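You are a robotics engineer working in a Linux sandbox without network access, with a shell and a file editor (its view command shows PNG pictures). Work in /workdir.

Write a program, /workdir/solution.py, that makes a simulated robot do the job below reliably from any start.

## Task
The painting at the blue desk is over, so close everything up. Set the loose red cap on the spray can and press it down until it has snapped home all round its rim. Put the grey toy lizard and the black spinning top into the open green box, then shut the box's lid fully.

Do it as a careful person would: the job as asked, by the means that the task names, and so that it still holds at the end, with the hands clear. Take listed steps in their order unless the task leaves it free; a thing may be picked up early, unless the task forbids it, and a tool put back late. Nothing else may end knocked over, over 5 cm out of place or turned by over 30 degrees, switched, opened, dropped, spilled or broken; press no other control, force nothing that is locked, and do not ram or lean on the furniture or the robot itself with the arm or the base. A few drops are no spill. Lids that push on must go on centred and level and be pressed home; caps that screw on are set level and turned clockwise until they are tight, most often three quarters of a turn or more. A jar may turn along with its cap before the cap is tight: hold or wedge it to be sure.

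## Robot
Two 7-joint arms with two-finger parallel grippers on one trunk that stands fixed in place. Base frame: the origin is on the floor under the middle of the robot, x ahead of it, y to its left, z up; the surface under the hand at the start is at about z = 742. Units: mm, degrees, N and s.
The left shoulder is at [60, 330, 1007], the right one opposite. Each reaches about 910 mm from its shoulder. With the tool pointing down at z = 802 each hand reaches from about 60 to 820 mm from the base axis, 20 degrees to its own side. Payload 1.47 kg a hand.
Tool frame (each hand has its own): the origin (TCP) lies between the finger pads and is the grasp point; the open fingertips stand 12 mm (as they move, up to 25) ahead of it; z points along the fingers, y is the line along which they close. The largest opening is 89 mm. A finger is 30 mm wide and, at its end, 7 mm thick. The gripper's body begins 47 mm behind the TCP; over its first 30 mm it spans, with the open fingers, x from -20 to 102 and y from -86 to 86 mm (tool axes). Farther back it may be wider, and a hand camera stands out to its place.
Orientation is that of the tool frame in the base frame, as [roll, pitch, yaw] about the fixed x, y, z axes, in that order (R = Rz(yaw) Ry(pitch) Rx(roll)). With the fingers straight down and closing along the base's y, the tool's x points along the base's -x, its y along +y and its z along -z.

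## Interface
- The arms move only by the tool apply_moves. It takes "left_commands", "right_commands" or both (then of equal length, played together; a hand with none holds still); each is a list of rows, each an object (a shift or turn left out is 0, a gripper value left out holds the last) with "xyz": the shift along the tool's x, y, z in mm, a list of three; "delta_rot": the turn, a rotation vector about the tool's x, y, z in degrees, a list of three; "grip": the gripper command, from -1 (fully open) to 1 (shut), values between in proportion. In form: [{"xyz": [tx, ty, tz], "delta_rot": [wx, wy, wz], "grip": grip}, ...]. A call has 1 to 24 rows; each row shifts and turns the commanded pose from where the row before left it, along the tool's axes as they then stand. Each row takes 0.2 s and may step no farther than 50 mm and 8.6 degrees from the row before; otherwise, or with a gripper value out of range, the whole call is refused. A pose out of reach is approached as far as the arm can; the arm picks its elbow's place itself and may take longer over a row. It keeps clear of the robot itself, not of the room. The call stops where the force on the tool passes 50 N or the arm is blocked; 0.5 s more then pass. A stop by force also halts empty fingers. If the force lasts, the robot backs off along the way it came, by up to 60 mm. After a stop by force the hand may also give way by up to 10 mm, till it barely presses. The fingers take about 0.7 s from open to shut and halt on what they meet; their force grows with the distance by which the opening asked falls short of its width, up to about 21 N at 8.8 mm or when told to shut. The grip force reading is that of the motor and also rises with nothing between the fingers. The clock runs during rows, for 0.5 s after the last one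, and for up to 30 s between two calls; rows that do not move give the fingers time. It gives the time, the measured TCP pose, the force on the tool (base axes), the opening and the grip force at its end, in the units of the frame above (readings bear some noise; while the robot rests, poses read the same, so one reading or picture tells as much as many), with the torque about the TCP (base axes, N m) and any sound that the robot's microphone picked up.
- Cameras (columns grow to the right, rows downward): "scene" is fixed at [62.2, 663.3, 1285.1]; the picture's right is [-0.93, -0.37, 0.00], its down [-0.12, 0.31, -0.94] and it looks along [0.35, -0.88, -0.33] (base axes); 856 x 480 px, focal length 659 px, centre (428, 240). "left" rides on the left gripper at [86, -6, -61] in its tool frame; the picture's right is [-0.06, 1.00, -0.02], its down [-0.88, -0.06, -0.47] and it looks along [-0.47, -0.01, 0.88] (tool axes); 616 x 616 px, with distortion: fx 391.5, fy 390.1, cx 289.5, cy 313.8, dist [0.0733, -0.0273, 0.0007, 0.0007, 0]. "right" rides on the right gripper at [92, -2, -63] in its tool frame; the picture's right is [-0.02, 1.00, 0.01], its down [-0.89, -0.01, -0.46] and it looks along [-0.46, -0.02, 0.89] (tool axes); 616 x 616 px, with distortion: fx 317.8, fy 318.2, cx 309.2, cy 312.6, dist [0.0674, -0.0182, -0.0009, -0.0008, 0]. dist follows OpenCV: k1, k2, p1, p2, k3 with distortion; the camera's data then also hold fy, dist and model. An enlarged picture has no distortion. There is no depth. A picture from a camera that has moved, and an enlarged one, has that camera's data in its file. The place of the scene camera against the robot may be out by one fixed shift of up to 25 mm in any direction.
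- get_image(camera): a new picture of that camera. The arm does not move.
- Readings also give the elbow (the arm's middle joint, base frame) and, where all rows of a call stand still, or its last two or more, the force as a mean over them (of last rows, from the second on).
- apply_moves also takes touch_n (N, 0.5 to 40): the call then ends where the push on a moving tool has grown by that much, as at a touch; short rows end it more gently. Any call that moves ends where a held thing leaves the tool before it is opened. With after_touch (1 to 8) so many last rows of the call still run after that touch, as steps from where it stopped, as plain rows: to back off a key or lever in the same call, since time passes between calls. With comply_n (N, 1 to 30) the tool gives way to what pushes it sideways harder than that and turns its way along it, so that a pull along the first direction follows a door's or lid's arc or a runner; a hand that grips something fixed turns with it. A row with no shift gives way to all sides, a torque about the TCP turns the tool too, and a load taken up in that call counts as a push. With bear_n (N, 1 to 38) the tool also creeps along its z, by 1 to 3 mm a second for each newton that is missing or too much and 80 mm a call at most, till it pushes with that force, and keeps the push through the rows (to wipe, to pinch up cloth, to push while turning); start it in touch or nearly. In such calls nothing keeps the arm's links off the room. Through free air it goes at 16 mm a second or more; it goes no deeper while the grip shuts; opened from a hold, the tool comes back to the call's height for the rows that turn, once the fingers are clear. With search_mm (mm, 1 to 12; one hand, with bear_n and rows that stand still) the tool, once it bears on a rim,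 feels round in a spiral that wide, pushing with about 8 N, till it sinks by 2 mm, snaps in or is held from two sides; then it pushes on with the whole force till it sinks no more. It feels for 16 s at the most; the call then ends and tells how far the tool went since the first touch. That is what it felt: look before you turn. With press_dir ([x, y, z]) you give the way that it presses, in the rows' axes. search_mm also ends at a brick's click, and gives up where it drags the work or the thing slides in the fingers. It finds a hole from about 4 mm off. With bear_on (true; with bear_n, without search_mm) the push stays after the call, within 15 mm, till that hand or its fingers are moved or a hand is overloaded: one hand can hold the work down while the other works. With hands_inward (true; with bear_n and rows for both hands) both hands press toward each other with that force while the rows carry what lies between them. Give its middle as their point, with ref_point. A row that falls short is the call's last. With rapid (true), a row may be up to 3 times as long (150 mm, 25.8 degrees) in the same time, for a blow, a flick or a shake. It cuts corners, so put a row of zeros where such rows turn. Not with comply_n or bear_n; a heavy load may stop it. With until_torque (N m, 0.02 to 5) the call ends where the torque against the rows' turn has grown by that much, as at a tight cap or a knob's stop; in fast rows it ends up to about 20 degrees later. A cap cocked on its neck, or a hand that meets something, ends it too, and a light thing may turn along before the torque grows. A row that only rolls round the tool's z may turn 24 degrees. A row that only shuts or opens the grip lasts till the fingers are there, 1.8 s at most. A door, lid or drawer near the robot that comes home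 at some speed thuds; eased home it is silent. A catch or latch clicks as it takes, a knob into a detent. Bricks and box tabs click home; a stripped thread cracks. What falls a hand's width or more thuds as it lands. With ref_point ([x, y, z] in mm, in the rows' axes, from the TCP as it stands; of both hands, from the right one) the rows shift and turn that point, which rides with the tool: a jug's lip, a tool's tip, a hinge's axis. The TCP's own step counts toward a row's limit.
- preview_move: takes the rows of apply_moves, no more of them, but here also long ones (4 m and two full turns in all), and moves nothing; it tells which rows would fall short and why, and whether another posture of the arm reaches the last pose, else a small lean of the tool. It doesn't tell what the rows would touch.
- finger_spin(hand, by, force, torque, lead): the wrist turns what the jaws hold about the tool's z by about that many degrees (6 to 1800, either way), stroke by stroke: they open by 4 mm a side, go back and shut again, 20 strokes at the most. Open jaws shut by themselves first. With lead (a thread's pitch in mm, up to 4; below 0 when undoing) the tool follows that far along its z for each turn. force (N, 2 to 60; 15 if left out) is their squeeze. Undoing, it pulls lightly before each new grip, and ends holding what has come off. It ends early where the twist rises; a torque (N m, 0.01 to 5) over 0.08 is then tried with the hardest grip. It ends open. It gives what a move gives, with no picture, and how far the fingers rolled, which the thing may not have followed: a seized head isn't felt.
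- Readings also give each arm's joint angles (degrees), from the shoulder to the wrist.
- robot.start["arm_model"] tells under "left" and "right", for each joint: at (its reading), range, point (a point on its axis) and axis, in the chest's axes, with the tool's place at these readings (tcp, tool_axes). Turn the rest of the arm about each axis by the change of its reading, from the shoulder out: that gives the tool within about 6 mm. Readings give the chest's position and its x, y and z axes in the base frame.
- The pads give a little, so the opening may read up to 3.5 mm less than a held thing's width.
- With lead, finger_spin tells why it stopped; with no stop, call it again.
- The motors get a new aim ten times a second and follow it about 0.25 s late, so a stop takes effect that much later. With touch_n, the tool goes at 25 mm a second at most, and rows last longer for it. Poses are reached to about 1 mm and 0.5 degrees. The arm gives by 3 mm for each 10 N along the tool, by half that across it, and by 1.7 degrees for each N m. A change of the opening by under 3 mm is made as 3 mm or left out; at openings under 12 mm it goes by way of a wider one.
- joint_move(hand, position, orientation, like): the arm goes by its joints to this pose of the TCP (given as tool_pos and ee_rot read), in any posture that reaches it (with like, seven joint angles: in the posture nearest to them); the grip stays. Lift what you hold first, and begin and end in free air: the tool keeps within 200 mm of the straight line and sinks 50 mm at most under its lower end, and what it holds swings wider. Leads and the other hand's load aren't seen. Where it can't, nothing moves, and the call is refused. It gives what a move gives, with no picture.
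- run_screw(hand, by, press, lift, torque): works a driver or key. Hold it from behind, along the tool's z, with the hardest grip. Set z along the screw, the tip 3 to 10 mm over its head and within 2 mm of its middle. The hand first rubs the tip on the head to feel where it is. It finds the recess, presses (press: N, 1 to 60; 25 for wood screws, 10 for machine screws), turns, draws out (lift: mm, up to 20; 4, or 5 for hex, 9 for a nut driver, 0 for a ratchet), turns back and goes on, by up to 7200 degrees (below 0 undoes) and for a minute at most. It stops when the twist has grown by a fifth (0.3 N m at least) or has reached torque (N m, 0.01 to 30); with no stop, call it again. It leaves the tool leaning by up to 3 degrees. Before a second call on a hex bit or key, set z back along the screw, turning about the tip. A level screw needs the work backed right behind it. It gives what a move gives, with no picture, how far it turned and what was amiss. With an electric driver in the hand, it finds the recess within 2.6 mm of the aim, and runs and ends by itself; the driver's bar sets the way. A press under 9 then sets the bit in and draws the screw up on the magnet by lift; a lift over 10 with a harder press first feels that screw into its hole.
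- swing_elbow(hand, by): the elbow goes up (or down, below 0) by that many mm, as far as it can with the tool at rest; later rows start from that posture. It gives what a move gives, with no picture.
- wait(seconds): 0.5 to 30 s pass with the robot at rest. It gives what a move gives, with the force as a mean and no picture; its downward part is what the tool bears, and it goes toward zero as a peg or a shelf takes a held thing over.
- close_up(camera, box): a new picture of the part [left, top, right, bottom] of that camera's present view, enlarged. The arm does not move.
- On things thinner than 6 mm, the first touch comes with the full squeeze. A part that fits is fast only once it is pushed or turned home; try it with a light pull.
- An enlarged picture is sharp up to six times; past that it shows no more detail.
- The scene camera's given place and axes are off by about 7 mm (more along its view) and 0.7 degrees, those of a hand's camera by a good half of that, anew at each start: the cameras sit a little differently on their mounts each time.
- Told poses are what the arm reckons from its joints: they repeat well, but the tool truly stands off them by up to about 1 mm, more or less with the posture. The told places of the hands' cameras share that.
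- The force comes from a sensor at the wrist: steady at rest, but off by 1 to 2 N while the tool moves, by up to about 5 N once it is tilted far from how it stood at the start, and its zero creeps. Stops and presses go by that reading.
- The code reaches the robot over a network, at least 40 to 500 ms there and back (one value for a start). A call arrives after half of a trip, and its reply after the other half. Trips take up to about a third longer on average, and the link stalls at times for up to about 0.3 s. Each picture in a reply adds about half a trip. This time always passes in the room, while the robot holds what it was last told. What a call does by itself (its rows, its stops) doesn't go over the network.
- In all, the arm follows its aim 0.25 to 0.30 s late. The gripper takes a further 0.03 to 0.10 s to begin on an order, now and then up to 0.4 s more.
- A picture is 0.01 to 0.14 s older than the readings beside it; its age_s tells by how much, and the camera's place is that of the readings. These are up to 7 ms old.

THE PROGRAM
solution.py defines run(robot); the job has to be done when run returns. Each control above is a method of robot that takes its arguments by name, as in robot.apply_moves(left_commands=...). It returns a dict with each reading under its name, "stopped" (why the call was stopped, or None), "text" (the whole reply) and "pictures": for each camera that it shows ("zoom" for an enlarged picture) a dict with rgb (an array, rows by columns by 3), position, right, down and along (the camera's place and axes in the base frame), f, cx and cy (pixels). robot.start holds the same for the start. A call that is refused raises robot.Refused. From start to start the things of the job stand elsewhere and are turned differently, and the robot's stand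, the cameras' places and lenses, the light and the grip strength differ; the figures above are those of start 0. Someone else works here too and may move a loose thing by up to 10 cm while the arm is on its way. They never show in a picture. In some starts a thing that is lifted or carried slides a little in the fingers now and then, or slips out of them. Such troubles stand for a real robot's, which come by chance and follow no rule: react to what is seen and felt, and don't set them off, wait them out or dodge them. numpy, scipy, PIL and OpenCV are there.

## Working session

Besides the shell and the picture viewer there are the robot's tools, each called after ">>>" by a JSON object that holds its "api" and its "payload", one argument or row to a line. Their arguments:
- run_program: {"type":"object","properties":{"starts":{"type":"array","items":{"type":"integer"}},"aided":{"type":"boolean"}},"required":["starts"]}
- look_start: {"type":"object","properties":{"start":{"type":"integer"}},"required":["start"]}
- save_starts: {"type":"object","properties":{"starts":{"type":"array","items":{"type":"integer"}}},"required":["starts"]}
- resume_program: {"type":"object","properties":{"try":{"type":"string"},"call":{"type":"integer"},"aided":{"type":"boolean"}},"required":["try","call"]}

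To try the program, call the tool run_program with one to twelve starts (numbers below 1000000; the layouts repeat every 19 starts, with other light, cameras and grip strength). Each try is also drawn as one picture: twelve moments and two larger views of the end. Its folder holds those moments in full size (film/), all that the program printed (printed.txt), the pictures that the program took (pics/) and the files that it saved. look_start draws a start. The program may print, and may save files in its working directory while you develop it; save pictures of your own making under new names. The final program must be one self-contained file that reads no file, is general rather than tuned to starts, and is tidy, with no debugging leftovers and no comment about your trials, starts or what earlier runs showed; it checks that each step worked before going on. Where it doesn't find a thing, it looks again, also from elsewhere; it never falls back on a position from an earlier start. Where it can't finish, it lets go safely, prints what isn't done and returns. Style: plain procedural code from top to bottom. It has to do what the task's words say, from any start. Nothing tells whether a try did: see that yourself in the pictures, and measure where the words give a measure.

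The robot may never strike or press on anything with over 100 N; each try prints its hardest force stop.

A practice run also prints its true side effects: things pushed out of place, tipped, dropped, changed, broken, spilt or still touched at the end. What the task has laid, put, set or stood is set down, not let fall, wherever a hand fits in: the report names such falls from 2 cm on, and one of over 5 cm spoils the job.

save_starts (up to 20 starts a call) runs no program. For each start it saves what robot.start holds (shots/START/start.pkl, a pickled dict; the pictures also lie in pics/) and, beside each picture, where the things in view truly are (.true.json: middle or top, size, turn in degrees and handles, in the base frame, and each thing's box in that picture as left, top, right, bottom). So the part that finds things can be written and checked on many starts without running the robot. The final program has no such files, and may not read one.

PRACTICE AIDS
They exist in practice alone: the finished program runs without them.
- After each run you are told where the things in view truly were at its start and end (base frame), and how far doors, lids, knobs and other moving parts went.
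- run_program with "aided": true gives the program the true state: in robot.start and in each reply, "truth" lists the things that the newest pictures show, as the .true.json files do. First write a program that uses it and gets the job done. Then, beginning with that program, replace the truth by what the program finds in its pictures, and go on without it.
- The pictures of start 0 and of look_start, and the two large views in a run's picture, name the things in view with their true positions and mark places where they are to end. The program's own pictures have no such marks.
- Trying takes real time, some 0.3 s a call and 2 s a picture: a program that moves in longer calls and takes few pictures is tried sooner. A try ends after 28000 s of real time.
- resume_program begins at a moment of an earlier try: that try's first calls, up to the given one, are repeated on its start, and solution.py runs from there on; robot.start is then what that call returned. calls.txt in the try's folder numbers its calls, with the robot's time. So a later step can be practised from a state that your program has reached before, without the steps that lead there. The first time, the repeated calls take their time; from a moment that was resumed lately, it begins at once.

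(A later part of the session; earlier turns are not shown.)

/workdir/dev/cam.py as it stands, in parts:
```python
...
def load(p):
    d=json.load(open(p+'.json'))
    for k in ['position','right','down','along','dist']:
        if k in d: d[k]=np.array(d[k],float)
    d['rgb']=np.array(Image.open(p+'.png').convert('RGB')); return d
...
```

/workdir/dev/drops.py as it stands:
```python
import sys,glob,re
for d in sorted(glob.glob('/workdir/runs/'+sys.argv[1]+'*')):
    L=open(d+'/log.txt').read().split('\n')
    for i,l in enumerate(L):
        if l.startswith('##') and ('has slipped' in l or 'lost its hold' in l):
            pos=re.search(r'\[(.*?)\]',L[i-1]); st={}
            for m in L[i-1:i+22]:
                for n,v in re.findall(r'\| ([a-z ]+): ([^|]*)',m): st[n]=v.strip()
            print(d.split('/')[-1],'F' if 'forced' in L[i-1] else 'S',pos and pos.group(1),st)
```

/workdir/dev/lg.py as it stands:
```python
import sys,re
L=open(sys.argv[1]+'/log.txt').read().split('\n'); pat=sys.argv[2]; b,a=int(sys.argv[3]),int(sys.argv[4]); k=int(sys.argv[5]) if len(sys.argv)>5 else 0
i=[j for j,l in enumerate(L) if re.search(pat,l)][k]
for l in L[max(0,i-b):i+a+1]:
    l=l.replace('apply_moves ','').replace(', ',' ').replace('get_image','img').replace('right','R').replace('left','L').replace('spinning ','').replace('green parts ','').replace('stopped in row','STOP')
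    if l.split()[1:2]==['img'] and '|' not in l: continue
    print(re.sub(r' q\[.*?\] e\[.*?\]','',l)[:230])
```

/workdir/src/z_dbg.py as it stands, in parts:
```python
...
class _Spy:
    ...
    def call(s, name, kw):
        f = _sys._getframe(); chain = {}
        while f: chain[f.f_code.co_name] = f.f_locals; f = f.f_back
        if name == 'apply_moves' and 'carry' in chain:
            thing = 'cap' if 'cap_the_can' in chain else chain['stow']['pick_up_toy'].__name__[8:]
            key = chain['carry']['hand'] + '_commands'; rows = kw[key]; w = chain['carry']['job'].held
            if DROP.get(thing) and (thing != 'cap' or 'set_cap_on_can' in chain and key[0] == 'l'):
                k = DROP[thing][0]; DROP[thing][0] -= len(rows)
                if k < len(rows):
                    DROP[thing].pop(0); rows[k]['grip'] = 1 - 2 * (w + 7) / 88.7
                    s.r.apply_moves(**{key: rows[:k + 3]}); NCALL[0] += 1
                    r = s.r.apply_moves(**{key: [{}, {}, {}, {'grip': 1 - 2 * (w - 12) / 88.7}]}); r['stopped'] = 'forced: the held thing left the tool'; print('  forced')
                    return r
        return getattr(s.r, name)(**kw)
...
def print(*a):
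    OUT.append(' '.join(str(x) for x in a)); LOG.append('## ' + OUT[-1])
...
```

>>> {"api": "run_program", "payload": {
  "starts": [24,27,25,26,28,29],
  "aided": true
}}

```text
start 24: the program ran to its end; ended at 414 s after 238 calls; force stops 0; side effects: printer lead was pushed out of place; picture: runs/023_start24/film.png
truly, at the start (base frame, mm): spray can middle [315.0, 62.0, 834.0], turned -139.0 degrees; toy lizard middle [640.0, -454.0, 748.0], turned -77.0 degrees; green parts box inside top [379.0, -124.0, 746.0], turned -104.0 degrees; spinning top middle [629.0, -319.0, 769.0], turned -18.0 degrees; green parts box lid middle [425.0, -136.0, 922.0], turned to 106.7 degrees (shut 0.0, open 112.0); spool feeder lid middle [675.0, -7.0, 935.0], turned to -0.0 degrees (shut 0.0, open 72.0); green parts box middle [376.0, -124.0, 803.0], turned -104.0 degrees; filament spool middle [691.0, 36.0, 865.0], turned -7.0 degrees; filament spool middle [681.0, -51.0, 865.0], turned -7.0 degrees; filament spool middle [702.0, 124.0, 865.0], turned 172.0 degrees; gantry lead middle [538.0, 255.0, 822.0]; spool feeder dry button middle [508.0, -184.0, 777.0], slid to -0.0 (shut 0.0, open 3.0); lid middle [481.0, 130.0, 769.0], turned -55.0 degrees; filament spool middle [670.0, -138.0, 865.0], turned -7.0 degrees
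truly, at the end (base frame, mm): spray can middle [315.0, 62.0, 834.0], turned -139.0 degrees; toy lizard middle [640.0, -454.0, 748.0], turned -77.0 degrees; spinning top middle [629.0, -319.0, 769.0], turned -18.0 degrees; green parts box lid middle [425.0, -136.0, 922.0], turned to 106.7 degrees (shut 0.0, open 112.0); lid middle [449.0, 48.0, 969.0], turned -169.0 degrees; gantry lead middle [480.0, 152.0, 886.0]; spool feeder lid middle [675.0, -7.0, 935.0], turned to -0.0 degrees (shut 0.0, open 72.0); model tower middle [514.0, -503.0, 775.0], turned -97.0 degrees; filament spool middle [691.0, 36.0, 865.0], turned -7.0 degrees; filament spool middle [681.0, -51.0, 865.0], turned -7.0 degrees; filament spool middle [702.0, 124.0, 865.0], turned 175.0 degrees; green parts box middle [376.0, -124.0, 803.0], turned -104.0 degrees; toy lizard middle [563.0, -433.0, 748.0], turned -37.0 degrees; model tower middle [505.0, -599.0, 775.0], turned -17.0 degrees; black tray middle [530.0, -554.0, 767.0], turned -97.0 degrees; filament spool middle [670.0, -138.0, 865.0], turned -7.0 degrees
truly, parts that move: green parts box lid turns from 0 (shut) to 112 (open) degrees: 106.7 at the start, 106.7 to 106.7 on the way, 106.7 at the end; spool feeder lid turns from 0 (shut) to 72 (open) degrees: -0 at the start, -0 to -0 on the way, -0 at the end; spool feeder dry button slides from 0 (shut) to 3 (open) mm: -0 at the start, -0 to -0 on the way, -0 at the end; open printer preheat button slides from 0 (shut) to 3 (open) mm: -0 at the start, -0 to -0 on the way, -0 at the end; open printer stop button slides from 0 (shut) to 3 (open) mm: -0 at the start, -0 to -0 on the way, -0 at the end; open printer start button slides from 0 (shut) to 3 (open) mm: -0 at the start, -0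 to -0 on the way, -0 at the end; open printer gantry slides from -112 (shut) to 100 (open) mm: -0 at the start, -0.1 to -0 on the way, -0.1 at the end; open printer power switch turns from 0 (shut) to 50 (open) degrees: 50 at the start, 50 to 50 on the way, 50 at the end

start 27: the program ran to its end; ended at 652 s after 297 calls; force stops 0; side effects: none; picture: runs/023_start27/film.png
truly, at the start (base frame, mm): spray can middle [303.0, 176.0, 835.0], turned -156.0 degrees; toy lizard middle [676.0, -391.0, 749.0], turned -78.0 degrees; green parts box inside top [376.0, -120.0, 747.0], turned -98.0 degrees; spinning top middle [625.0, -255.0, 770.0], turned -106.0 degrees; green parts box lid middle [417.0, -126.0, 915.0], turned to 103.1 degrees (shut 0.0, open 112.0); spool feeder lid middle [637.0, 57.0, 936.0], turned to -0.0 degrees (shut 0.0, open 72.0); lid middle [389.0, 127.0, 770.0], turned -132.0 degrees; gantry lead middle [469.0, 288.0, 823.0]; filament spool middle [653.0, -74.0, 866.0], turned 2.0 degrees; filament spool middle [647.0, 102.0, 866.0], turned 2.0 degrees; filament spool middle [643.0, 190.0, 866.0], turned -179.0 degrees; filament spool middle [650.0, 14.0, 866.0], turned 2.0 degrees; spool feeder dry button middle [500.0, -145.0, 778.0], slid to -0.0 (shut 0.0, open 3.0); open printer preheat button middle [337.0, 310.0, 769.0], slid to -0.0 (shut 0.0, open 3.0); green parts box middle [374.0, -120.0, 802.0], turned -98.0 degrees; nozzle tray middle [636.0, -287.0, 757.0], turned -76.0 degrees
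truly, at the end (base frame, mm): spray can middle [303.0, 176.0, 835.0], turned -156.0 degrees; spinning top middle [625.0, -255.0, 770.0], turned -106.0 degrees; green parts box lid middle [417.0, -126.0, 915.0], turned to 103.1 degrees (shut 0.0, open 112.0); gantry lead middle [468.0, 290.0, 823.0]; lid middle [408.0, 197.0, 777.0], turned 97.0 degrees; spool feeder lid middle [637.0, 57.0, 936.0], turned to -0.0 degrees (shut 0.0, open 72.0); filament spool middle [643.0, 190.0, 866.0], turned -179.0 degrees; model tower middle [556.0, -460.0, 776.0], turned -88.0 degrees; filament spool middle [647.0, 102.0, 866.0], turned 2.0 degrees; model tower middle [562.0, -554.0, 776.0], turned -8.0 degrees; green parts box middle [374.0, -120.0, 802.0], turned -98.0 degrees; toy lizard middle [593.0, -382.0, 749.0], turned -28.0 degrees; black tray middle [579.0, -506.0, 768.0], turned -88.0 degrees; filament spool middle [650.0, 14.0, 866.0], turned 2.0 degrees; model tree middle [600.0, -505.0, 780.0], turned -48.0 degrees; spool feeder dry button middle [500.0, -145.0, 778.0], slid to -0.0 (shut 0.0, open 3.0)
truly, parts that move: green parts box lid turns from 0 (shut) to 112 (open) degrees: 103.1 at the start, 103.1 to 103.1 on the way, 103.1 at the end; spool feeder lid turns from 0 (shut) to 72 (open) degrees: -0 at the start, -0 to -0 on the way, -0 at the end; spool feeder dry button slides from 0 (shut) to 3 (open) mm: -0 at the start, -0 to -0 on the way, -0 at the end; open printer preheat button slides from 0 (shut) to 3 (open) mm: -0 at the start, -0 to -0 on the way, -0 at the end; open printer stop button slides from 0 (shut) to 3 (open) mm: -0 at the start, -0 to -0 on the way, -0 at the end; open printer power switch turns from 0 (shut) to 50 (open) degrees: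 50 at the start, 50 to 50 on the way, 50 at the end

start 25: the program ran to its end; ended at 333 s after 208 calls; force stops 0; side effects: spray paint/cap was dropped, not set down; picture: runs/023_start25/film.png
truly, at the start (base frame, mm): spray can middle [323.0, 51.0, 846.0], turned -105.0 degrees; toy lizard middle [619.0, -415.0, 756.0], turned -90.0 degrees; green parts box inside top [348.0, -101.0, 754.0], turned -94.0 degrees; spinning top middle [599.0, -280.0, 777.0], turned -20.0 degrees; green parts box lid middle [400.0, -105.0, 930.0], turned to 112.0 degrees (shut 0.0, open 112.0); spool feeder lid middle [627.0, 39.0, 943.0], turned to -0.0 degrees (shut 0.0, open 72.0); green parts box middle [345.0, -101.0, 811.0], turned -94.0 degrees; spool feeder dry button middle [470.0, -146.0, 785.0], slid to -0.0 (shut 0.0, open 3.0); model tower middle [486.0, -452.0, 783.0], turned -111.0 degrees; lid middle [420.0, 164.0, 778.0], turned -118.0 degrees; filament spool middle [636.0, -4.0, 873.0], turned -4.0 degrees; filament spool middle [641.0, 84.0, 873.0], turned -4.0 degrees; toy lizard middle [538.0, -392.0, 756.0], turned -34.0 degrees; filament spool middle [630.0, -92.0, 873.0], turned -4.0 degrees; model tower middle [452.0, -546.0, 783.0], turned -31.0 degrees
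truly, at the end (base frame, mm): spray can middle [323.0, 50.0, 846.0], turned -105.0 degrees; toy lizard middle [619.0, -415.0, 756.0], turned -90.0 degrees; green parts box inside top [348.0, -101.0, 754.0], turned -94.0 degrees; spinning top middle [599.0, -280.0, 777.0], turned -20.0 degrees; green parts box lid middle [400.0, -105.0, 930.0], turned to 112.0 degrees (shut 0.0, open 112.0); lid middle [323.0, 50.0, 936.0], turned -116.0 degrees; model tower middle [486.0, -452.0, 783.0], turned -111.0 degrees; model tower middle [452.0, -546.0, 783.0], turned -31.0 degrees; black tray middle [488.0, -506.0, 776.0], turned -111.0 degrees; model tree middle [508.0, -513.0, 787.0], turned -71.0 degrees; toy lizard middle [538.0, -392.0, 756.0], turned -34.0 degrees; green parts box middle [345.0, -101.0, 811.0], turned -94.0 degrees; spool feeder lid middle [627.0, 39.0, 943.0], turned to -0.0 degrees (shut 0.0, open 72.0); spool feeder dry button middle [470.0, -146.0, 785.0], slid to -0.0 (shut 0.0, open 3.0); nozzle tray middle [598.0, -312.0, 764.0], turned -99.0 degrees; gantry lead middle [481.0, 291.0, 830.0]
truly, parts that move: green parts box lid turns from 0 (shut) to 112 (open) degrees: 112 at the start, 112 to 112 on the way, 112 at the end; spool feeder lid turns from 0 (shut) to 72 (open) degrees: -0 at the start, -0 to -0 on the way, -0 at the end; spool feeder dry button slides from 0 (shut) to 3 (open) mm: -0 at the start, -0 to -0 on the way, -0 at the end; open printer preheat button slides from 0 (shut) to 3 (open) mm: -0 at the start, -0 to -0 on the way, -0 at the end; open printer stop button slides from 0 (shut) to 3 (open) mm: -0 at the start, -0 to -0 on the way, -0 at the end; open printer start button slides from 0 (shut) to 3 (open) mm: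 -0 at the start, -0 to -0 on the way, -0 at the end

start 26: the program ran to its end; ended at 358 s after 217 calls; force stops 0; side effects: feeder lid was changed; picture: runs/023_start26/film.png
truly, at the start (base frame, mm): spray can middle [330.0, 59.0, 833.0], turned -126.0 degrees; toy lizard middle [673.0, -389.0, 744.0], turned -82.0 degrees; green parts box inside top [375.0, -120.0, 742.0], turned -86.0 degrees; spinning top middle [670.0, -246.0, 765.0], turned 36.0 degrees; green parts box lid middle [425.0, -117.0, 914.0], turned to 112.0 degrees (shut 0.0, open 112.0); spool feeder lid middle [638.0, 55.0, 931.0], turned to -0.0 degrees (shut 0.0, open 72.0); filament spool middle [648.0, 100.0, 862.0], turned 2.0 degrees; filament spool middle [651.0, 12.0, 862.0], turned 2.0 degrees; filament spool middle [644.0, 188.0, 862.0], turned -179.0 degrees; filament spool middle [654.0, -76.0, 862.0], turned 2.0 degrees; spool feeder middle [637.0, 47.0, 803.0], turned -88.0 degrees; lid middle [402.0, 131.0, 766.0], turned -147.0 degrees; gantry lead middle [462.0, 292.0, 819.0]; spool feeder dry button middle [502.0, -147.0, 774.0], slid to -0.0 (shut 0.0, open 3.0); green parts box middle [372.0, -120.0, 798.0], turned -86.0 degrees; feeder lead middle [679.0, 302.0, 763.0]
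truly, at the end (base frame, mm): spray can middle [331.0, 58.0, 833.0], turned -126.0 degrees; toy lizard middle [673.0, -389.0, 744.0], turned -82.0 degrees; green parts box inside top [375.0, -120.0, 742.0], turned -86.0 degrees; spinning top middle [670.0, -246.0, 765.0], turned 36.0 degrees; green parts box lid middle [425.0, -117.0, 914.0], turned to 112.0 degrees (shut 0.0, open 112.0); lid middle [331.0, 58.0, 921.0], turned 96.0 degrees; model tower middle [558.0, -459.0, 772.0], turned -88.0 degrees; green parts box middle [372.0, -120.0, 798.0], turned -86.0 degrees; spool feeder lid middle [656.0, 55.0, 961.0], turned to 13.1 degrees (shut 0.0, open 72.0); model tower middle [564.0, -558.0, 772.0], turned -8.0 degrees; toy lizard middle [595.0, -384.0, 744.0], turned -28.0 degrees; black tray middle [581.0, -508.0, 763.0], turned -88.0 degrees; gantry lead middle [462.0, 292.0, 819.0]; model tree middle [602.0, -507.0, 776.0], turned -48.0 degrees; spool feeder dry button middle [502.0, -147.0, 774.0], slid to -0.0 (shut 0.0, open 3.0); filament spool middle [648.0, 100.0, 862.0], turned 2.0 degrees
truly, parts that move: green parts box lid turns from 0 (shut) to 112 (open) degrees: 112 at the start, 112 to 112 on the way, 112 at the end; spool feeder lid turns from 0 (shut) to 72 (open) degrees: -0 at the start, -0 to 13.1 on the way, 13.1 at the end; spool feeder dry button slides from 0 (shut) to 3 (open) mm: -0 at the start, -0 to -0 on the way, -0 at the end; open printer preheat button slides from 0 (shut) to 3 (open) mm: -0 at the start, -0 to -0 on the way, -0 at the end; open printer stop button slides from 0 (shut) to 3 (open) mm: -0 at the start, -0 to -0 on the way, -0 at the end; open printer gantry slides from -112 (shut) to 100 (open) mm: -0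 at the start, -0 to -0 on the way, -0 at the end; open printer power switch turns from 0 (shut) to 50 (open) degrees: 50 at the start, 50 to 50 on the way, 50 at the end; open printer next file button slides from 0 (shut) to 3 (open) mm: -0 at the start, -0 to -0 on the way, -0 at the end

start 28: the program ran to its end; ended at 1249 s after 589 calls; force stops 0; side effects: none; picture: runs/023_start28/film.png
truly, at the start (base frame, mm): spray can middle [339.0, 30.0, 829.0], turned 138.0 degrees; toy lizard middle [673.0, -386.0, 750.0], turned -81.0 degrees; green parts box inside top [364.0, -114.0, 749.0], turned -90.0 degrees; spinning top middle [665.0, -260.0, 771.0], turned -109.0 degrees; green parts box lid middle [409.0, -113.0, 927.0], turned to 103.1 degrees (shut 0.0, open 112.0); spool feeder lid middle [632.0, 59.0, 937.0], turned to -0.0 degrees (shut 0.0, open 72.0); green parts box middle [362.0, -114.0, 807.0], turned -90.0 degrees; filament spool middle [641.0, 105.0, 868.0], turned 4.0 degrees; filament spool middle [646.0, 17.0, 868.0], turned 4.0 degrees; lid middle [420.0, 137.0, 769.0], turned -93.0 degrees; filament spool middle [635.0, 193.0, 868.0], turned -177.0 degrees; gantry lead middle [454.0, 289.0, 825.0]; filament spool middle [652.0, -71.0, 868.0], turned 4.0 degrees; spool feeder dry button middle [501.0, -146.0, 780.0], slid to -0.0 (shut 0.0, open 3.0)
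truly, at the end (base frame, mm): spray can middle [339.0, 30.0, 829.0], turned 138.0 degrees; toy lizard middle [673.0, -386.0, 750.0], turned -81.0 degrees; spinning top middle [665.0, -260.0, 771.0], turned -109.0 degrees; green parts box lid middle [392.0, -116.0, 920.0], turned to 80.3 degrees (shut 0.0, open 112.0); lid middle [273.0, 162.0, 776.0], turned 25.0 degrees; model tower middle [566.0, -458.0, 778.0], turned -86.0 degrees; gantry lead middle [454.0, 289.0, 825.0]; green parts box middle [365.0, -117.0, 807.0], turned -87.0 degrees; model tower middle [575.0, -554.0, 778.0], turned -6.0 degrees; toy lizard middle [602.0, -380.0, 750.0], turned -26.0 degrees; black tray middle [591.0, -505.0, 769.0], turned -86.0 degrees; spool feeder dry button middle [501.0, -146.0, 780.0], slid to -0.0 (shut 0.0, open 3.0); model tree middle [613.0, -503.0, 782.0], turned -46.0 degrees; spool feeder lid middle [632.0, 59.0, 937.0], turned to -0.0 degrees (shut 0.0, open 72.0); nozzle tray middle [657.0, -282.0, 759.0], turned -102.0 degrees; filament spool middle [635.0, 193.0, 868.0], turned -177.0 degrees
truly, parts that move: green parts box lid turns from 0 (shut) to 112 (open) degrees: 103.1 at the start, 80.3 to 103.1 on the way, 80.3 at the end; spool feeder lid turns from 0 (shut) to 72 (open) degrees: -0 at the start, -0 to -0 on the way, -0 at the end; spool feeder dry button slides from 0 (shut) to 3 (open) mm: -0 at the start, -0 to -0 on the way, -0 at the end; open printer preheat button slides from 0 (shut) to 3 (open) mm: -0 at the start, -0 to -0 on the way, -0 at the end; open printer power switch turns from 0 (shut) to 50 (open) degrees: 50 at the start, 50 to 50 on the way, 50 at the end; open printer stop button slides from 0 (shut) to 3 (open)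 mm: -0 at the start, -0 to -0 on the way, -0 at the end; open printer start button slides from 0 (shut) to 3 (open) mm: -0 at the start, -0 to -0 on the way, -0 at the end; open printer next file button slides from 0 (shut) to 3 (open) mm: -0 at the start, -0 to -0 on the way, -0 at the end

start 29: the program ran to its end; ended at 319 s after 201 calls; force stops 0; side effects: none; picture: runs/023_start29/film.png
truly, at the start (base frame, mm): spray can middle [305.0, 105.0, 834.0], turned -165.0 degrees; toy lizard middle [669.0, -357.0, 756.0], turned -76.0 degrees; green parts box inside top [364.0, -88.0, 755.0], turned -80.0 degrees; spinning top middle [631.0, -231.0, 777.0], turned -75.0 degrees; green parts box lid middle [414.0, -79.0, 934.0], turned to 109.0 degrees (shut 0.0, open 112.0); model tower middle [558.0, -425.0, 783.0], turned -86.0 degrees; spool feeder dry button middle [491.0, -112.0, 786.0], slid to -0.0 (shut 0.0, open 3.0); toy lizard middle [593.0, -346.0, 756.0], turned -26.0 degrees; green parts box middle [362.0, -88.0, 813.0], turned -80.0 degrees; filament spool middle [641.0, -36.0, 874.0], turned 4.0 degrees; nozzle tray middle [638.0, -253.0, 765.0], turned -80.0 degrees; brass nozzle middle [642.0, -279.0, 759.0], turned -70.0 degrees; spool feeder lid middle [621.0, 94.0, 943.0], turned to -0.0 degrees (shut 0.0, open 72.0); model tree middle [604.0, -469.0, 787.0], turned -46.0 degrees; black tray middle [583.0, -471.0, 775.0], turned -86.0 degrees; model tower middle [567.0, -519.0, 783.0], turned -6.0 degrees
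truly, at the end (base frame, mm): spray can middle [306.0, 103.0, 834.0], turned -165.0 degrees; toy lizard middle [669.0, -357.0, 756.0], turned -76.0 degrees; green parts box inside top [364.0, -88.0, 755.0], turned -80.0 degrees; spinning top middle [631.0, -231.0, 777.0], turned -75.0 degrees; green parts box lid middle [414.0, -79.0, 934.0], turned to 109.0 degrees (shut 0.0, open 112.0); lid middle [306.0, 103.0, 912.0], turned -86.0 degrees; model tower middle [558.0, -425.0, 783.0], turned -86.0 degrees; green parts box middle [362.0, -88.0, 813.0], turned -80.0 degrees; model tower middle [567.0, -519.0, 783.0], turned -6.0 degrees; gantry lead middle [436.0, 325.0, 831.0]; black tray middle [583.0, -471.0, 775.0], turned -86.0 degrees; spool feeder lid middle [621.0, 94.0, 943.0], turned to -0.0 degrees (shut 0.0, open 72.0); toy lizard middle [593.0, -346.0, 756.0], turned -26.0 degrees; model tree middle [604.0, -469.0, 787.0], turned -46.0 degrees; open printer preheat button middle [312.0, 336.0, 777.0], slid to -0.0 (shut 0.0, open 3.0); open printer stop button middle [310.0, 364.0, 777.0], slid to -0.0 (shut 0.0, open 3.0)
truly, parts that move: green parts box lid turns from 0 (shut) to 112 (open) degrees: 109 at the start, 109 to 109 on the way, 109 at the end; spool feeder dry button slides from 0 (shut) to 3 (open) mm: -0 at the start, -0 to -0 on the way, -0 at the end; spool feeder lid turns from 0 (shut) to 72 (open) degrees: -0 at the start, -0 to -0 on the way, -0 at the end; open printer power switch turns from 0 (shut) to 50 (open) degrees: 50 at the start, 50 to 50 on the way, 50 at the end; open printer preheat button slides from 0 (shut) to 3 (open) mm: -0 at the start, -0 to -0 on the way, -0 at the end; open printer stop button slides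 from 0 (shut) to 3 (open) mm: -0 at the start, -0 to -0 on the way, -0 at the end; open printer start button slides from 0 (shut) to 3 (open) mm: -0 at the start, -0 to -0 on the way, -0 at the end; open printer next file button slides from 0 (shut) to 3 (open) mm: -0 at the start, -0 to -0 on the way, -0 at the end
```

```bash
cd /workdir/dev && python sm.py 023; python drops.py 023
```

```text
023_start24 Fcap100 Fcan89 G(477,130 y0 l20 w67) cap100 cap100 cap100 forced <<SLIP>>
   Fcap100(t180) Fcan85 G(510,206 y-15 l20 w68) cap86 cap64 cap59! <<SLIP>>
   Fcap33 <<the cap is not found>>
   Fcap37(t35) <<the cap is not found>>
   Fcap50(t19) Fcan85 G(458,44 y159 l10 w64) cap7 <<the cap is not where it should be>>
   <<Not done>>
023_start25 Fcap100 Fcan87 G(417,164 y15 l10 w70) cap100 cap98 cap100 forced <<SLIP>>
   Fcap100 Fcan89 G(414,175 y0 l10 w70) cap100 cap100 cap98 forced <<SLIP>>
   Fcap100 Fcan83 G(420,178 y30 l10 w70) cap100 cap100 cap93 can47! held(0.5 -0.1 -0.3 -0 0.6 96) f9.9 p-14.4 cap97 h9.9 p-1.2snap cap100 <<Done: ca>>
023_start26 Fcap100 Fcan87 G(400,129 y0 l0 w69) cap100 cap100 cap96 forced <<SLIP>>
   Fcap100(t180) Fcan84 G(433,46 y30 l10 w7) cap91! cap91 cap80 held(-1.1 -0.7 -0.9 5.4 5.7 80) can41 held(1.6 1.1 -0.5 1.2 -1.1 96) f15.0 p59.9 cap93 h10.3 p-1.1snap cap88 <<Done: ca>>
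023_start27 Fcap100 Fcan82 G(390,127 y15 l10 w67) cap100 cap100 cap78 forced <<SLIP>>
   Fcap100(t90) Fcan86 G(410,196 y6 l10 w67) cap100 cap96 f26.5 <<the fingers do not get round the cap>>
   Fcap100(t90) Fcan81 G(411,196 y6 l10 w67) cap100 cap98 f28.3 <<the fingers do not get round the cap>>
   Fcap100(t90) Fcan82 G(407,196 y6 l10 w67) cap51 f44.4 <<the way down to the cap is blocked>>
   Fcap100(t90) Fcan81 G(410,196 y6 l10 w67) cap98 cap96 f28.6 <<the fingers do not get round the cap>>
   Fcap100(t90) Fcan83 G(407,196 y6 l10 w67) cap59 f46.0 <<the way down to the cap is blocked>>
   Fcap100(t90) Fcan84 G(410,196 y6 l10 w67) cap100 cap100 f27.1 <<the fingers do not get round the cap>>
   Fcap100(t90) Fcan83 G(407,196 y6 l10 w67) cap53 f45.5 <<the way down to the cap is blocked>>
   Fcap100(t90) Fcan81 G(411,197 y6 l10 w67) cap100 cap98 f27.0 <<the fingers do not get round the cap>>
   <<Not done>>
023_start28 Fcap100 Fcan88 G(418,136 y15 l10 w61) cap100 cap100 cap96 forced <<SLIP>>
   Fcap98(t92) Fcan87 G(265,166 y113 l10 w60) cap100 cap100 cap80 held(0 0.9 -0.4 -2 -0.6 86) f17.0 <<the right hand does not get round the cap>>
   Fcap99(t91) Fcan88 G(266,166 y113 l10 w61) cap100 cap100 cap78 held(-0.3 0.4 0.3 -1.4 0.5 84) f16.7 <<the right hand does not get round the cap>>
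   <<Not done>>
023_start29 Fcap100 Fcan89 G(345,201 y30 l0 w61) cap100 cap100 cap100 forced <<SLIP>>
   Fcap95(t180) Fcan89 G(363,192 y15 l0 w7) cap97! cap84! cap81 held(0.3 3.3 0 -2 2.7 78) can38 held(-0.7 0.8 -2.3 1.3 0.9 92) f10.5 p-10.4snap cap95 h9.8 cap95 <<Done: ca>>
023_start24 F 477.5, 129.4, 961.2 {'lid': '514 206 769 t0 y-15'}
023_start24 S 330.1, -400.2, 955.1 {'lid': '449 48 969 t46 y-169'}
023_start25 F 418.0, 163.4, 977.8 {'lid': '416 175 778 t0 y-117'}
023_start25 F 391.5, 144.0, 997.6 {'lid': '422 178 778 t0 y-119'}
023_start26 F 400.0, 130.5, 984.7 {}
023_start27 F 373.5, 137.1, 981.0 {'lid': '408 197 777 t90 y97'}
023_start28 F 383.8, 91.0, 965.0 {'lid': '266 165 776 t90 y24'}
023_start29 F 305.8, 105.7, 969.8 {}
```

```bash
cd /workdir/dev && python lg.py ../runs/023_start26 'held' 14 22 0 | cut -c1-200; grep -n "feeder" ../runs/023_start26/log.txt | head -3; python lg.py ../runs/023_start28 'held' 4 22 0 | cut -c1-200
```

```text
24 L t43.5 [400.6 129.8 1030.9] [-179.9 -0.3 179.9] w80.8 F[0.2 0.0 0.1]  
25 L t49.9 [401.1 129.9 886.6] [179.9 0.1 179.9] w80.8 F[0.1 -0.2 0.4]  
##   conf pick_up cap [ 0.2  0.4 -0.9] 100
28 L t56.0 [400.2 130.8 825.4] [179.8 0.0 179.9] w80.8 F[0.4 0.2 0.0]  
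##   conf pick_up cap [ 0.4 -0.  -0.5] 100
31 L t60.2 [401.1 130.0 820.7] [179.9 0.1 -179.6] w80.8 F[0.0 0.3 0.2]  
32 L t61.1 [400.9 130.2 820.7] [179.9 0.1 179.9] w80.8 F[0.1 0.2 0.1]  
33 L t64.5 [400.5 129.8 782.0] [180.0 -0.4 179.9] w80.8 F[0.0 0.2 0.4]  
##   conf pick_up cap [ 0.1  0.1 -0.9] 96
36 L t68.4 [400.8 129.8 782.3] [-179.9 -0.3 179.9] w68.4 F[0.0 0.1 2.9]   | lid: 402 130 766 t0 y-147
##   forced
38 L t73.3 [400.0 130.5 984.7] [-179.8 -0.1 179.9] w56.3 F[0.2 0.1 -0.2] forced: the held thing L the tool 
## cap_the_can: what was held has slipped from the fingers
39 L t74.6 [400.6 131.2 1030.0] [-179.8 -0.1 179.9] w56.3 F[0.3 0.3 0.0]  
40 L t75.7 [352.6 137.8 1074.9] [179.9 0.0 -169.0] w56.3 F[-0.5 0.9 -0.2]  
41 L t77.0 [353.1 137.6 1075.1] [179.9 -0.1 -168.8] w88.4 F[0.0 0.1 0.1]  
44 L t80.1 [423.5 117.7 1064.7] [175.6 -21.6 -158.2] w88.4 F[0.0 0.5 -0.1]  
47 L t83.2 [352.7 68.3 1074.4] [179.9 -0.1 -159.1] w88.4 F[0.0 0.0 0.0]  
50 L t86.8 [352.8 67.5 1075.4] [-180.0 0.0 -112.0] w88.4 F[-0.2 -0.2 0.1]  
53 L t90.4 [353.3 67.8 1075.3] [179.9 0.1 -64.7] w88.4 F[0.2 -0.1 0.2]  
56 L t94.1 [353.9 67.9 1075.3] [179.9 -0.3 -18.0] w88.4 F[0.0 0.2 0.4]  
##   found cap [450.6  20.4 763.5 180.    0.    0.   69.1] [ 93 100  97 100 100 100]
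##   found can [329.3  58.4 741.3   0.    0.    0.   69.1] [75 92 84 80 75 70]
##   grasp [433.4  46.9 783.2   5.   -8.7  30. ] 7
59 L t113.8 [433.2 46.0 1029.9] [-180.0 10.0 -150.2] w88.4 F[0.6 -0.5 0.0]  
60 L t115.3 [433.5 46.8 1030.1] [-179.9 10.0 -149.9] w25.6 F[0.1 -0.1 0.0]  
61 L t121.7 [433.7 47.0 887.0] [180.0 10.0 -149.8] w25.6 F[0.6 0.2 0.3]  
##   conf pick_up cap [ 0.1  0.1 -0.5] 96
36 L t75.3 [418.8 136.5 784.7] [-179.6 9.8 -165.4] w61.6 F[-0.3 -0.1 0.1]  
##   forced
38 L t81.0 [383.8 91.0 965.0] [-179.5 9.9 -165.4] w49.6 F[0.2 -0.2 0.0] forced: the held thing L the tool  | lid: 266 165 776 t90 y24
## cap_the_can: what was held has slipped from the fingers
39 L t82.7 [384.0 91.2 1036.2] [-179.4 9.9 -165.4] w49.6 F[0.2 -0.2 -0.1]  
40 L t84.0 [353.2 116.6 1074.9] [-180.0 0.2 -169.0] w49.6 F[0.3 -0.3 -0.4]  
41 L t85.4 [353.4 116.9 1075.1] [179.9 0.1 -168.9] w88.8 F[0.2 -0.3 -0.2]  
44 L t89.3 [423.2 97.8 1063.7] [175.3 -21.4 -158.2] w88.8 F[0.2 -0.2 -0.5]  
47 L t93.0 [353.3 48.3 1075.4] [-179.9 -0.3 -158.9] w88.8 F[-0.1 -0.1 -0.5]  
50 L t97.2 [353.9 47.8 1074.3] [179.9 0.1 -112.2] w88.8 F[-0.1 0.0 -0.1]  
53 L t101.5 [352.9 47.6 1075.0] [179.9 0.1 -64.9] w88.8 F[0.1 -0.4 -0.1]  
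56 L t105.7 [353.0 47.8 1074.8] [-179.7 0.0 -17.9] w88.8 F[0.2 -0.2 -0.2]  
##   found cap [266.2 164.8 774.8 -84.2 -37.3   0.   60.9] [ 88 100  95  98  98  96]
##   found can [339.2  29.7 746.2   0.    0.    0.   61.5] [75 87 73 80 90 83]
##   grasp [265.5 166.4 786.4  -9.1  -4.  113.9] 60.9
59 L t124.2 [265.0 166.5 1035.1] [180.0 -10.1 -66.3] w88.8 F[0.0 -0.5 -0.4]  
60 L t125.4 [265.2 166.3 1035.6] [180.0 -10.0 -66.2] w72.8 F[0.0 -0.1 -0.2]  
61 L t132.0 [265.4 166.1 891.2] [179.9 -10.0 -66.1] w72.8 F[0.1 -0.3 0.2]  
```

View /workdir/runs/023_start26/film.png

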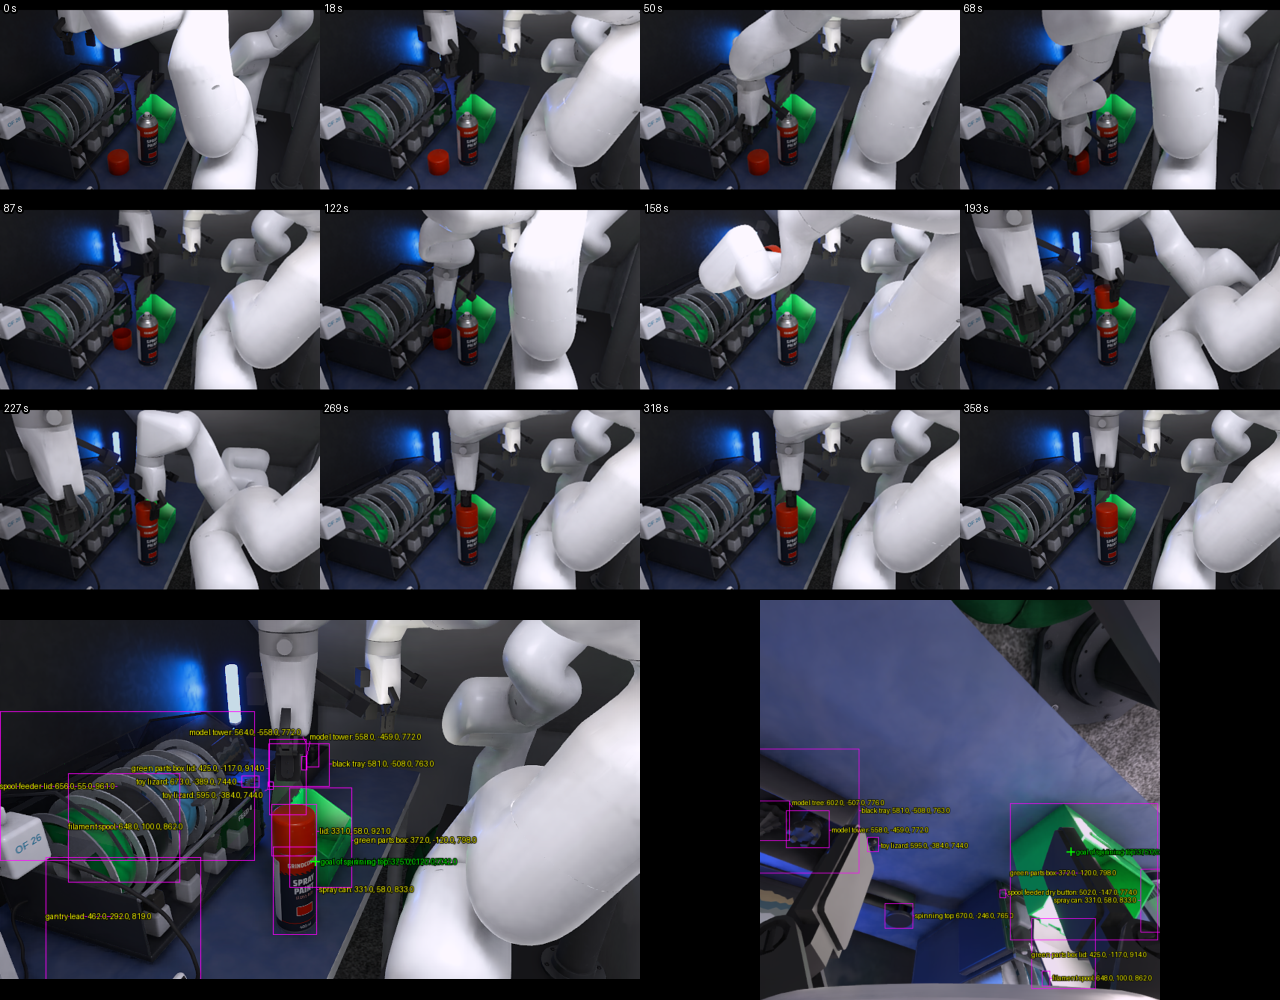

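```bash
cd /workdir/dev && python lg.py ../runs/023_start26 '##   held' 0 14 1 | cut -c1-200; python lg.py ../runs/023_start28 '##   held' 4 22 0 | cut -c1-200; ls ../runs/023_start28/pics | grep png | sed -n 18,30p
```

```text
##   held [ 1.6  1.1 -0.5  1.2 -1.1] 96
100 R t197.6 [329.6 57.4 984.7] [-174.4 0.9 -119.9] w70.4 F[0.0 0.0 -0.3]   | lid: 331 58 968 t0 y94
101 R t202.8 [329.7 58.4 944.0] [-174.7 1.2 -119.9] w70.4 F[0.0 0.0 -0.2]   | lid: 331 59 927 t1 y94
##   feel set_cap_on_can 15.0
102 R t204.1 [329.7 58.4 943.9] [-174.7 1.2 -119.9] w70.4 F[0.0 0.0 -0.1]  
103 R t205.4 [329.7 58.4 943.9] [-174.7 1.2 -119.9] w70.4 F[-0.1 0.1 -0.1]  
104 R t206.7 [329.7 58.4 943.9] [-174.7 1.2 -119.9] w70.4 F[0.0 0.0 -0.1]  
105 R t208.0 [329.7 58.4 943.9] [-174.7 1.2 -119.9] w70.4 F[0.0 0.1 0.0]  
106 R t209.2 [329.7 58.4 943.9] [-174.7 1.2 -119.9] w70.4 F[0.0 -0.1 0.0]  
107 R t210.5 [329.7 58.4 943.9] [-174.7 1.2 -119.9] w70.4 F[-0.1 0.0 0.0]  
108 R t211.8 [329.7 58.4 943.9] [-174.7 1.2 -119.9] w70.4 F[-0.1 0.0 -0.1]  
109 R t213.1 [329.7 58.4 943.9] [-174.7 1.2 -119.9] w70.4 F[-0.1 0.0 0.0]  
110 R t214.4 [329.7 58.4 943.9] [-174.7 1.2 -119.9] w70.4 F[0.0 0.0 -0.1]  
111 R t215.7 [329.7 58.4 943.9] [-174.7 1.2 -119.9] w70.4 F[0.0 0.1 0.0]  
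112 R t216.9 [329.7 58.4 943.9] [-174.7 1.2 -119.9] w70.4 F[0.0 0.0 0.0]  
73 L t158.2 [334.7 79.7 1060.9] [-179.7 -2.4 27.7] w60.8 F[0.3 -0.2 -0.2]   | lid: 335 80 1048 t82 y82
74 L t160.7 [380.5 21.2 1085.5] [179.8 -8.6 90.2] w60.8 F[0.1 -0.6 0.2]   | lid: 381 23 1073 t89 y173
75 wait R   | lid: 381 23 1073 t88 y173
##   held [ 0.   0.9 -0.4 -2.  -0.6] 86
77 R t164.8 [296.7 -300.0 1030.3] [-179.7 0.1 -138.9] w88.8 F[0.0 0.6 0.2]   | lid: 381 23 1073 t89 y173
78 R t165.8 [296.9 -300.1 1030.2] [-179.9 0.1 -138.8] w88.8 F[0.5 0.4 0.3]   | lid: 381 23 1073 t88 y173
81 R t170.3 [329.1 -200.4 1069.9] [135.6 7.3 -162.2] w88.8 F[0.0 0.4 0.1]   | lid: 381 23 1073 t89 y173
82 wait R   | lid: 381 23 1073 t88 y173
84 R t174.5 [349.3 -119.8 1073.6] [89.9 10.9 -179.8] w88.8 F[-0.1 1.5 0.2]   | lid: 381 24 1073 t89 y173
85 wait R   | lid: 381 23 1073 t89 y173
86 img R   | lid: 381 23 1073 t88 y173
87 swing_elbow R t178.4 [349.4 -120.2 1073.4] [90.2 10.9 180.0] w88.8 F[0.1 1.0 0.3]   | lid: 381 23 1073 t89 y173
88 R t182.3 [380.3 -34.8 1073.8] [89.6 -0.2 -179.9] w88.8 F[0.1 1.0 0.2]   | lid: 381 24 1073 t89 y173
89 R t183.3 [380.9 -35.6 1073.7] [90.1 0.2 179.9] w88.8 F[0.1 0.9 0.4]  
90 R t186.6 [381.2 -7.1 1073.5] [89.9 0.2 -180.0] w88.8 F[-0.3 0.0 -0.8] STOP 12 (R hand): the forc  | lid: 381 24 1074 t88 y172
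##   feel hand_cap_over 17.0
91 R t188.1 [381.4 -87.3 1073.6] [90.1 0.3 179.8] w88.8 F[0.1 1.2 -0.1]   | lid: 381 24 1073 t89 y173
92 R t189.4 [380.9 -86.7 1035.8] [90.0 0.2 -180.0] w88.3 F[-0.3 1.9 2.2]   | box: 372 -113 815 t9 y-90 | box lid: 419 -113 924 n84.4
93 swing_elbow R t190.7 [381.1 -87.0 1035.6] [90.0 0.2 179.9] w88.8 F[-0.4 0.9 -0.1]   | box: 372 -114 814 t8 y-90 | box lid: 418 -113 924 n83.7
94 R t195.3 [330.3 -400.7 954.6] [179.9 -0.2 -139.9] w88.8 F[-0.2 1.0 0.2]   | box: 365 -117 807 t0 y-87 | box lid: 396 -115 922 n84.5
95 swing_elbow R t196.8 [330.3 -400.6 955.6] [179.9 -0.2 -139.9] w88.8 F[-0.2 0.7 0.0]   | lid: 381 24 1073 t88 y173
## cap_the_can: the R hand does not get round the cap
96 L t202.4 [266.1 166.0 949.4] [179.7 -10.1 -66.0] w60.8 F[0.0 -0.2 0.0]   | lid: 267 164 937 t90 y24
97 L t204.7 [265.4 165.9 817.6] [179.7 -10.0 -66.0] w60.8 F[0.1 -0.2 0.0]   | lid: 266 164 805 t90 y24
072_left.png
079_left.png
083_left.png
089_left.png
095_left.png
100_right.png
103_right.png
106_right.png
129_left.png
132_left.png
135_left.png
139_left.png
142_left.png
```

```bash
cd /workdir/dev && grep -E "^(8[0-9]|9[0-9]|100|101|131|132|133|134) (apply|swing)" ../runs/023_start26/log.txt | sed 's/apply_moves//; s/, / /g' | cut -c1-170; for r in 023_start29 021_start20 022_start24 022_start27; do grep -B1 "feel set_cap" ../runs/$r/log.txt | grep right | sed 's/apply_moves//; s/, / /g' | cut -c1-150; done; python - <<'EOF'
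import pickle
S=pickle.load(open('/workdir/shots/0/start.pkl','rb'))
m=S['arm_model']['right']; print([j['range'] for j in (m['joints'] if 'joints' in m else m)])
EOF
```

```text
82  right t165.0 [328.0 -199.3 1070.0] [135.5 7.6 -162.2] w88.7 F[-0.2 -0.4 -0.6] q[-67 -48 37 135 58 120 125] e[15 -141 1232]  
85  right t168.6 [379.5 -148.2 1074.9] [89.8 10.9 -179.8] w88.7 F[-0.4 -0.7 -0.4] q[-67 -24 48 148 88 118 123] e[61 -229 1287]   | lid: 412 0 1076 t96 y-3
88 swing_elbow right t171.8 [379.7 -148.2 1074.8] [90.1 10.9 -179.9] w88.7 F[0.0 -0.3 0.0] q[-99 -62 67 150 111 156 131] e[147 -92 1162]  
89  right t175.4 [410.5 -63.1 1076.7] [89.9 0.0 -179.7] w88.7 F[0.0 -0.8 -0.2] q[-83 -57 71 147 125 137 152] e[81 -88 1180]  
90  right t176.3 [411.6 -62.3 1075.1] [90.0 0.0 -179.9] w88.7 F[-0.2 -0.5 -0.2] q[-83 -57 71 147 126 137 152] e[81 -88 1180]   | lid: 412 0 1077 t96 y-3
91  right t177.2 [411.0 -63.8 1075.1] [90.0 0.1 179.6] w88.7 F[-0.2 -0.4 -0.2] q[-82 -57 71 148 126 137 152] e[79 -87 1180]  
92  right t181.1 [411.1 -17.0 1075.3] [90.0 0.1 -179.9] w88.7 F[-0.2 -0.5 -0.2] q[-75 -57 73 147 131 129 155] e[47 -87 1179]   | lid: 412 0 1076 t96 y-3
93  right t183.6 [411.1 -17.4 1075.1] [90.0 0.0 -180.0] w70.4 F[-0.1 -0.7 -0.3] q[-75 -57 73 147 131 129 155] e[47 -87 1179]   | lid: 412 0 1077 t96 y-3
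94  left t185.5 [380.7 19.8 1080.4] [-179.4 -80.2 -90.6] w28.4 F[0.0 0.2 -0.1] q[-3 -22 17 146 94 77 -124] e[-2 311 1297]  
95  left t189.2 [329.1 380.3 1098.9] [-179.9 -0.1 -120.0] w28.4 F[-0.3 0.2 0.2] q[-23 -39 8 128 5 90 -137] e[-71 264 1265]  
96  right t193.2 [329.5 58.1 1002.1] [179.8 -0.1 -120.0] w70.4 F[0.0 -0.1 0.0] q[-75 -98 44 104 87 136 122] e[22 -34 1001]   | lid: 329 59 985 t6 y94
97  right t194.6 [329.2 58.7 985.4] [-174.2 2.9 -120.0] w70.4 F[0.1 -0.2 -0.3] q[-78 -110 37 110 94 138 124] e[31 -39 945]   | lid: 330 60 968 t2 y94
100  right t197.6 [329.6 57.4 984.7] [-174.4 0.9 -119.9] w70.4 F[0.0 0.0 -0.3] q[-78 -109 37 108 93 139 123] e[35 -39 950]   | lid: 331 58 968 t0 y94
101  right t202.8 [329.7 58.4 944.0] [-174.7 1.2 -119.9] w70.4 F[0.0 0.0 -0.2] q[-77 -115 39 113 98 138 125] e[28 -48 916]   | lid: 331 59 927 t1 y94
131  right t241.3 [329.7 58.4 943.9] [-174.7 1.2 -119.9] w70.4 F[-0.2 -0.1 0.0] q[-77 -115 39 113 98 138 125] e[28 -48 916]  
132  right t242.8 [329.9 58.2 1003.9] [-174.7 1.2 -119.9] w70.4 F[-0.1 -0.1 -0.2] q[-78 -105 38 105 91 138 123] e[31 -36 971]   | lid: 331 59 987 t1 y94
133  right t244.6 [329.8 58.2 1003.8] [-174.7 1.2 -119.9] w84.4 F[-0.2 -0.2 -0.2] q[-78 -105 37 105 91 138 123] e[31 -36 971]   | lid: 330 59 922 t0 y97
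134  right t245.7 [329.5 58.3 1030.5] [-174.7 1.3 -119.9] w84.4 F[0.1 0.1 -0.3] q[-79 -100 36 102 88 138 122] e[35 -34 994]  
98  right t185.2 [305.5 105.0 929.4] [179.4 -0.7 -120.2] w60.8 F[-0.1 -0.5 0.4] q[-52 -69 77 107 67 95 137] e[-66 -84 1119] stopped in row 19 (right h
98  right t184.6 [357.7 -67.7 918.4] [179.8 -0.8 -120.3] w60.7 F[-0.3 -0.5 1.4] q[-73 -109 54 127 83 130 103] e[18 -43 941] stopped in row 19 (right h
189  right t350.6 [315.4 62.4 939.9] [178.4 -0.2 -119.9] w67.5 F[-0.1 -0.9 0.2] q[-49 -64 76 114 62 92 132] e[-70 -98 1142] stopped in row 19 (right h
290  right t619.9 [301.8 176.7 941.9] [-178.7 1.4 -119.9] w66.8 F[0.3 0.2 1.1] q[-59 -78 74 93 76 102 144] e[-42 -59 1080] stopped in row 19 (right haTraceback (most recent call last):
  File "<stdin>", line 3, in <module>
TypeError: string indices must be integers, not 'str'
```

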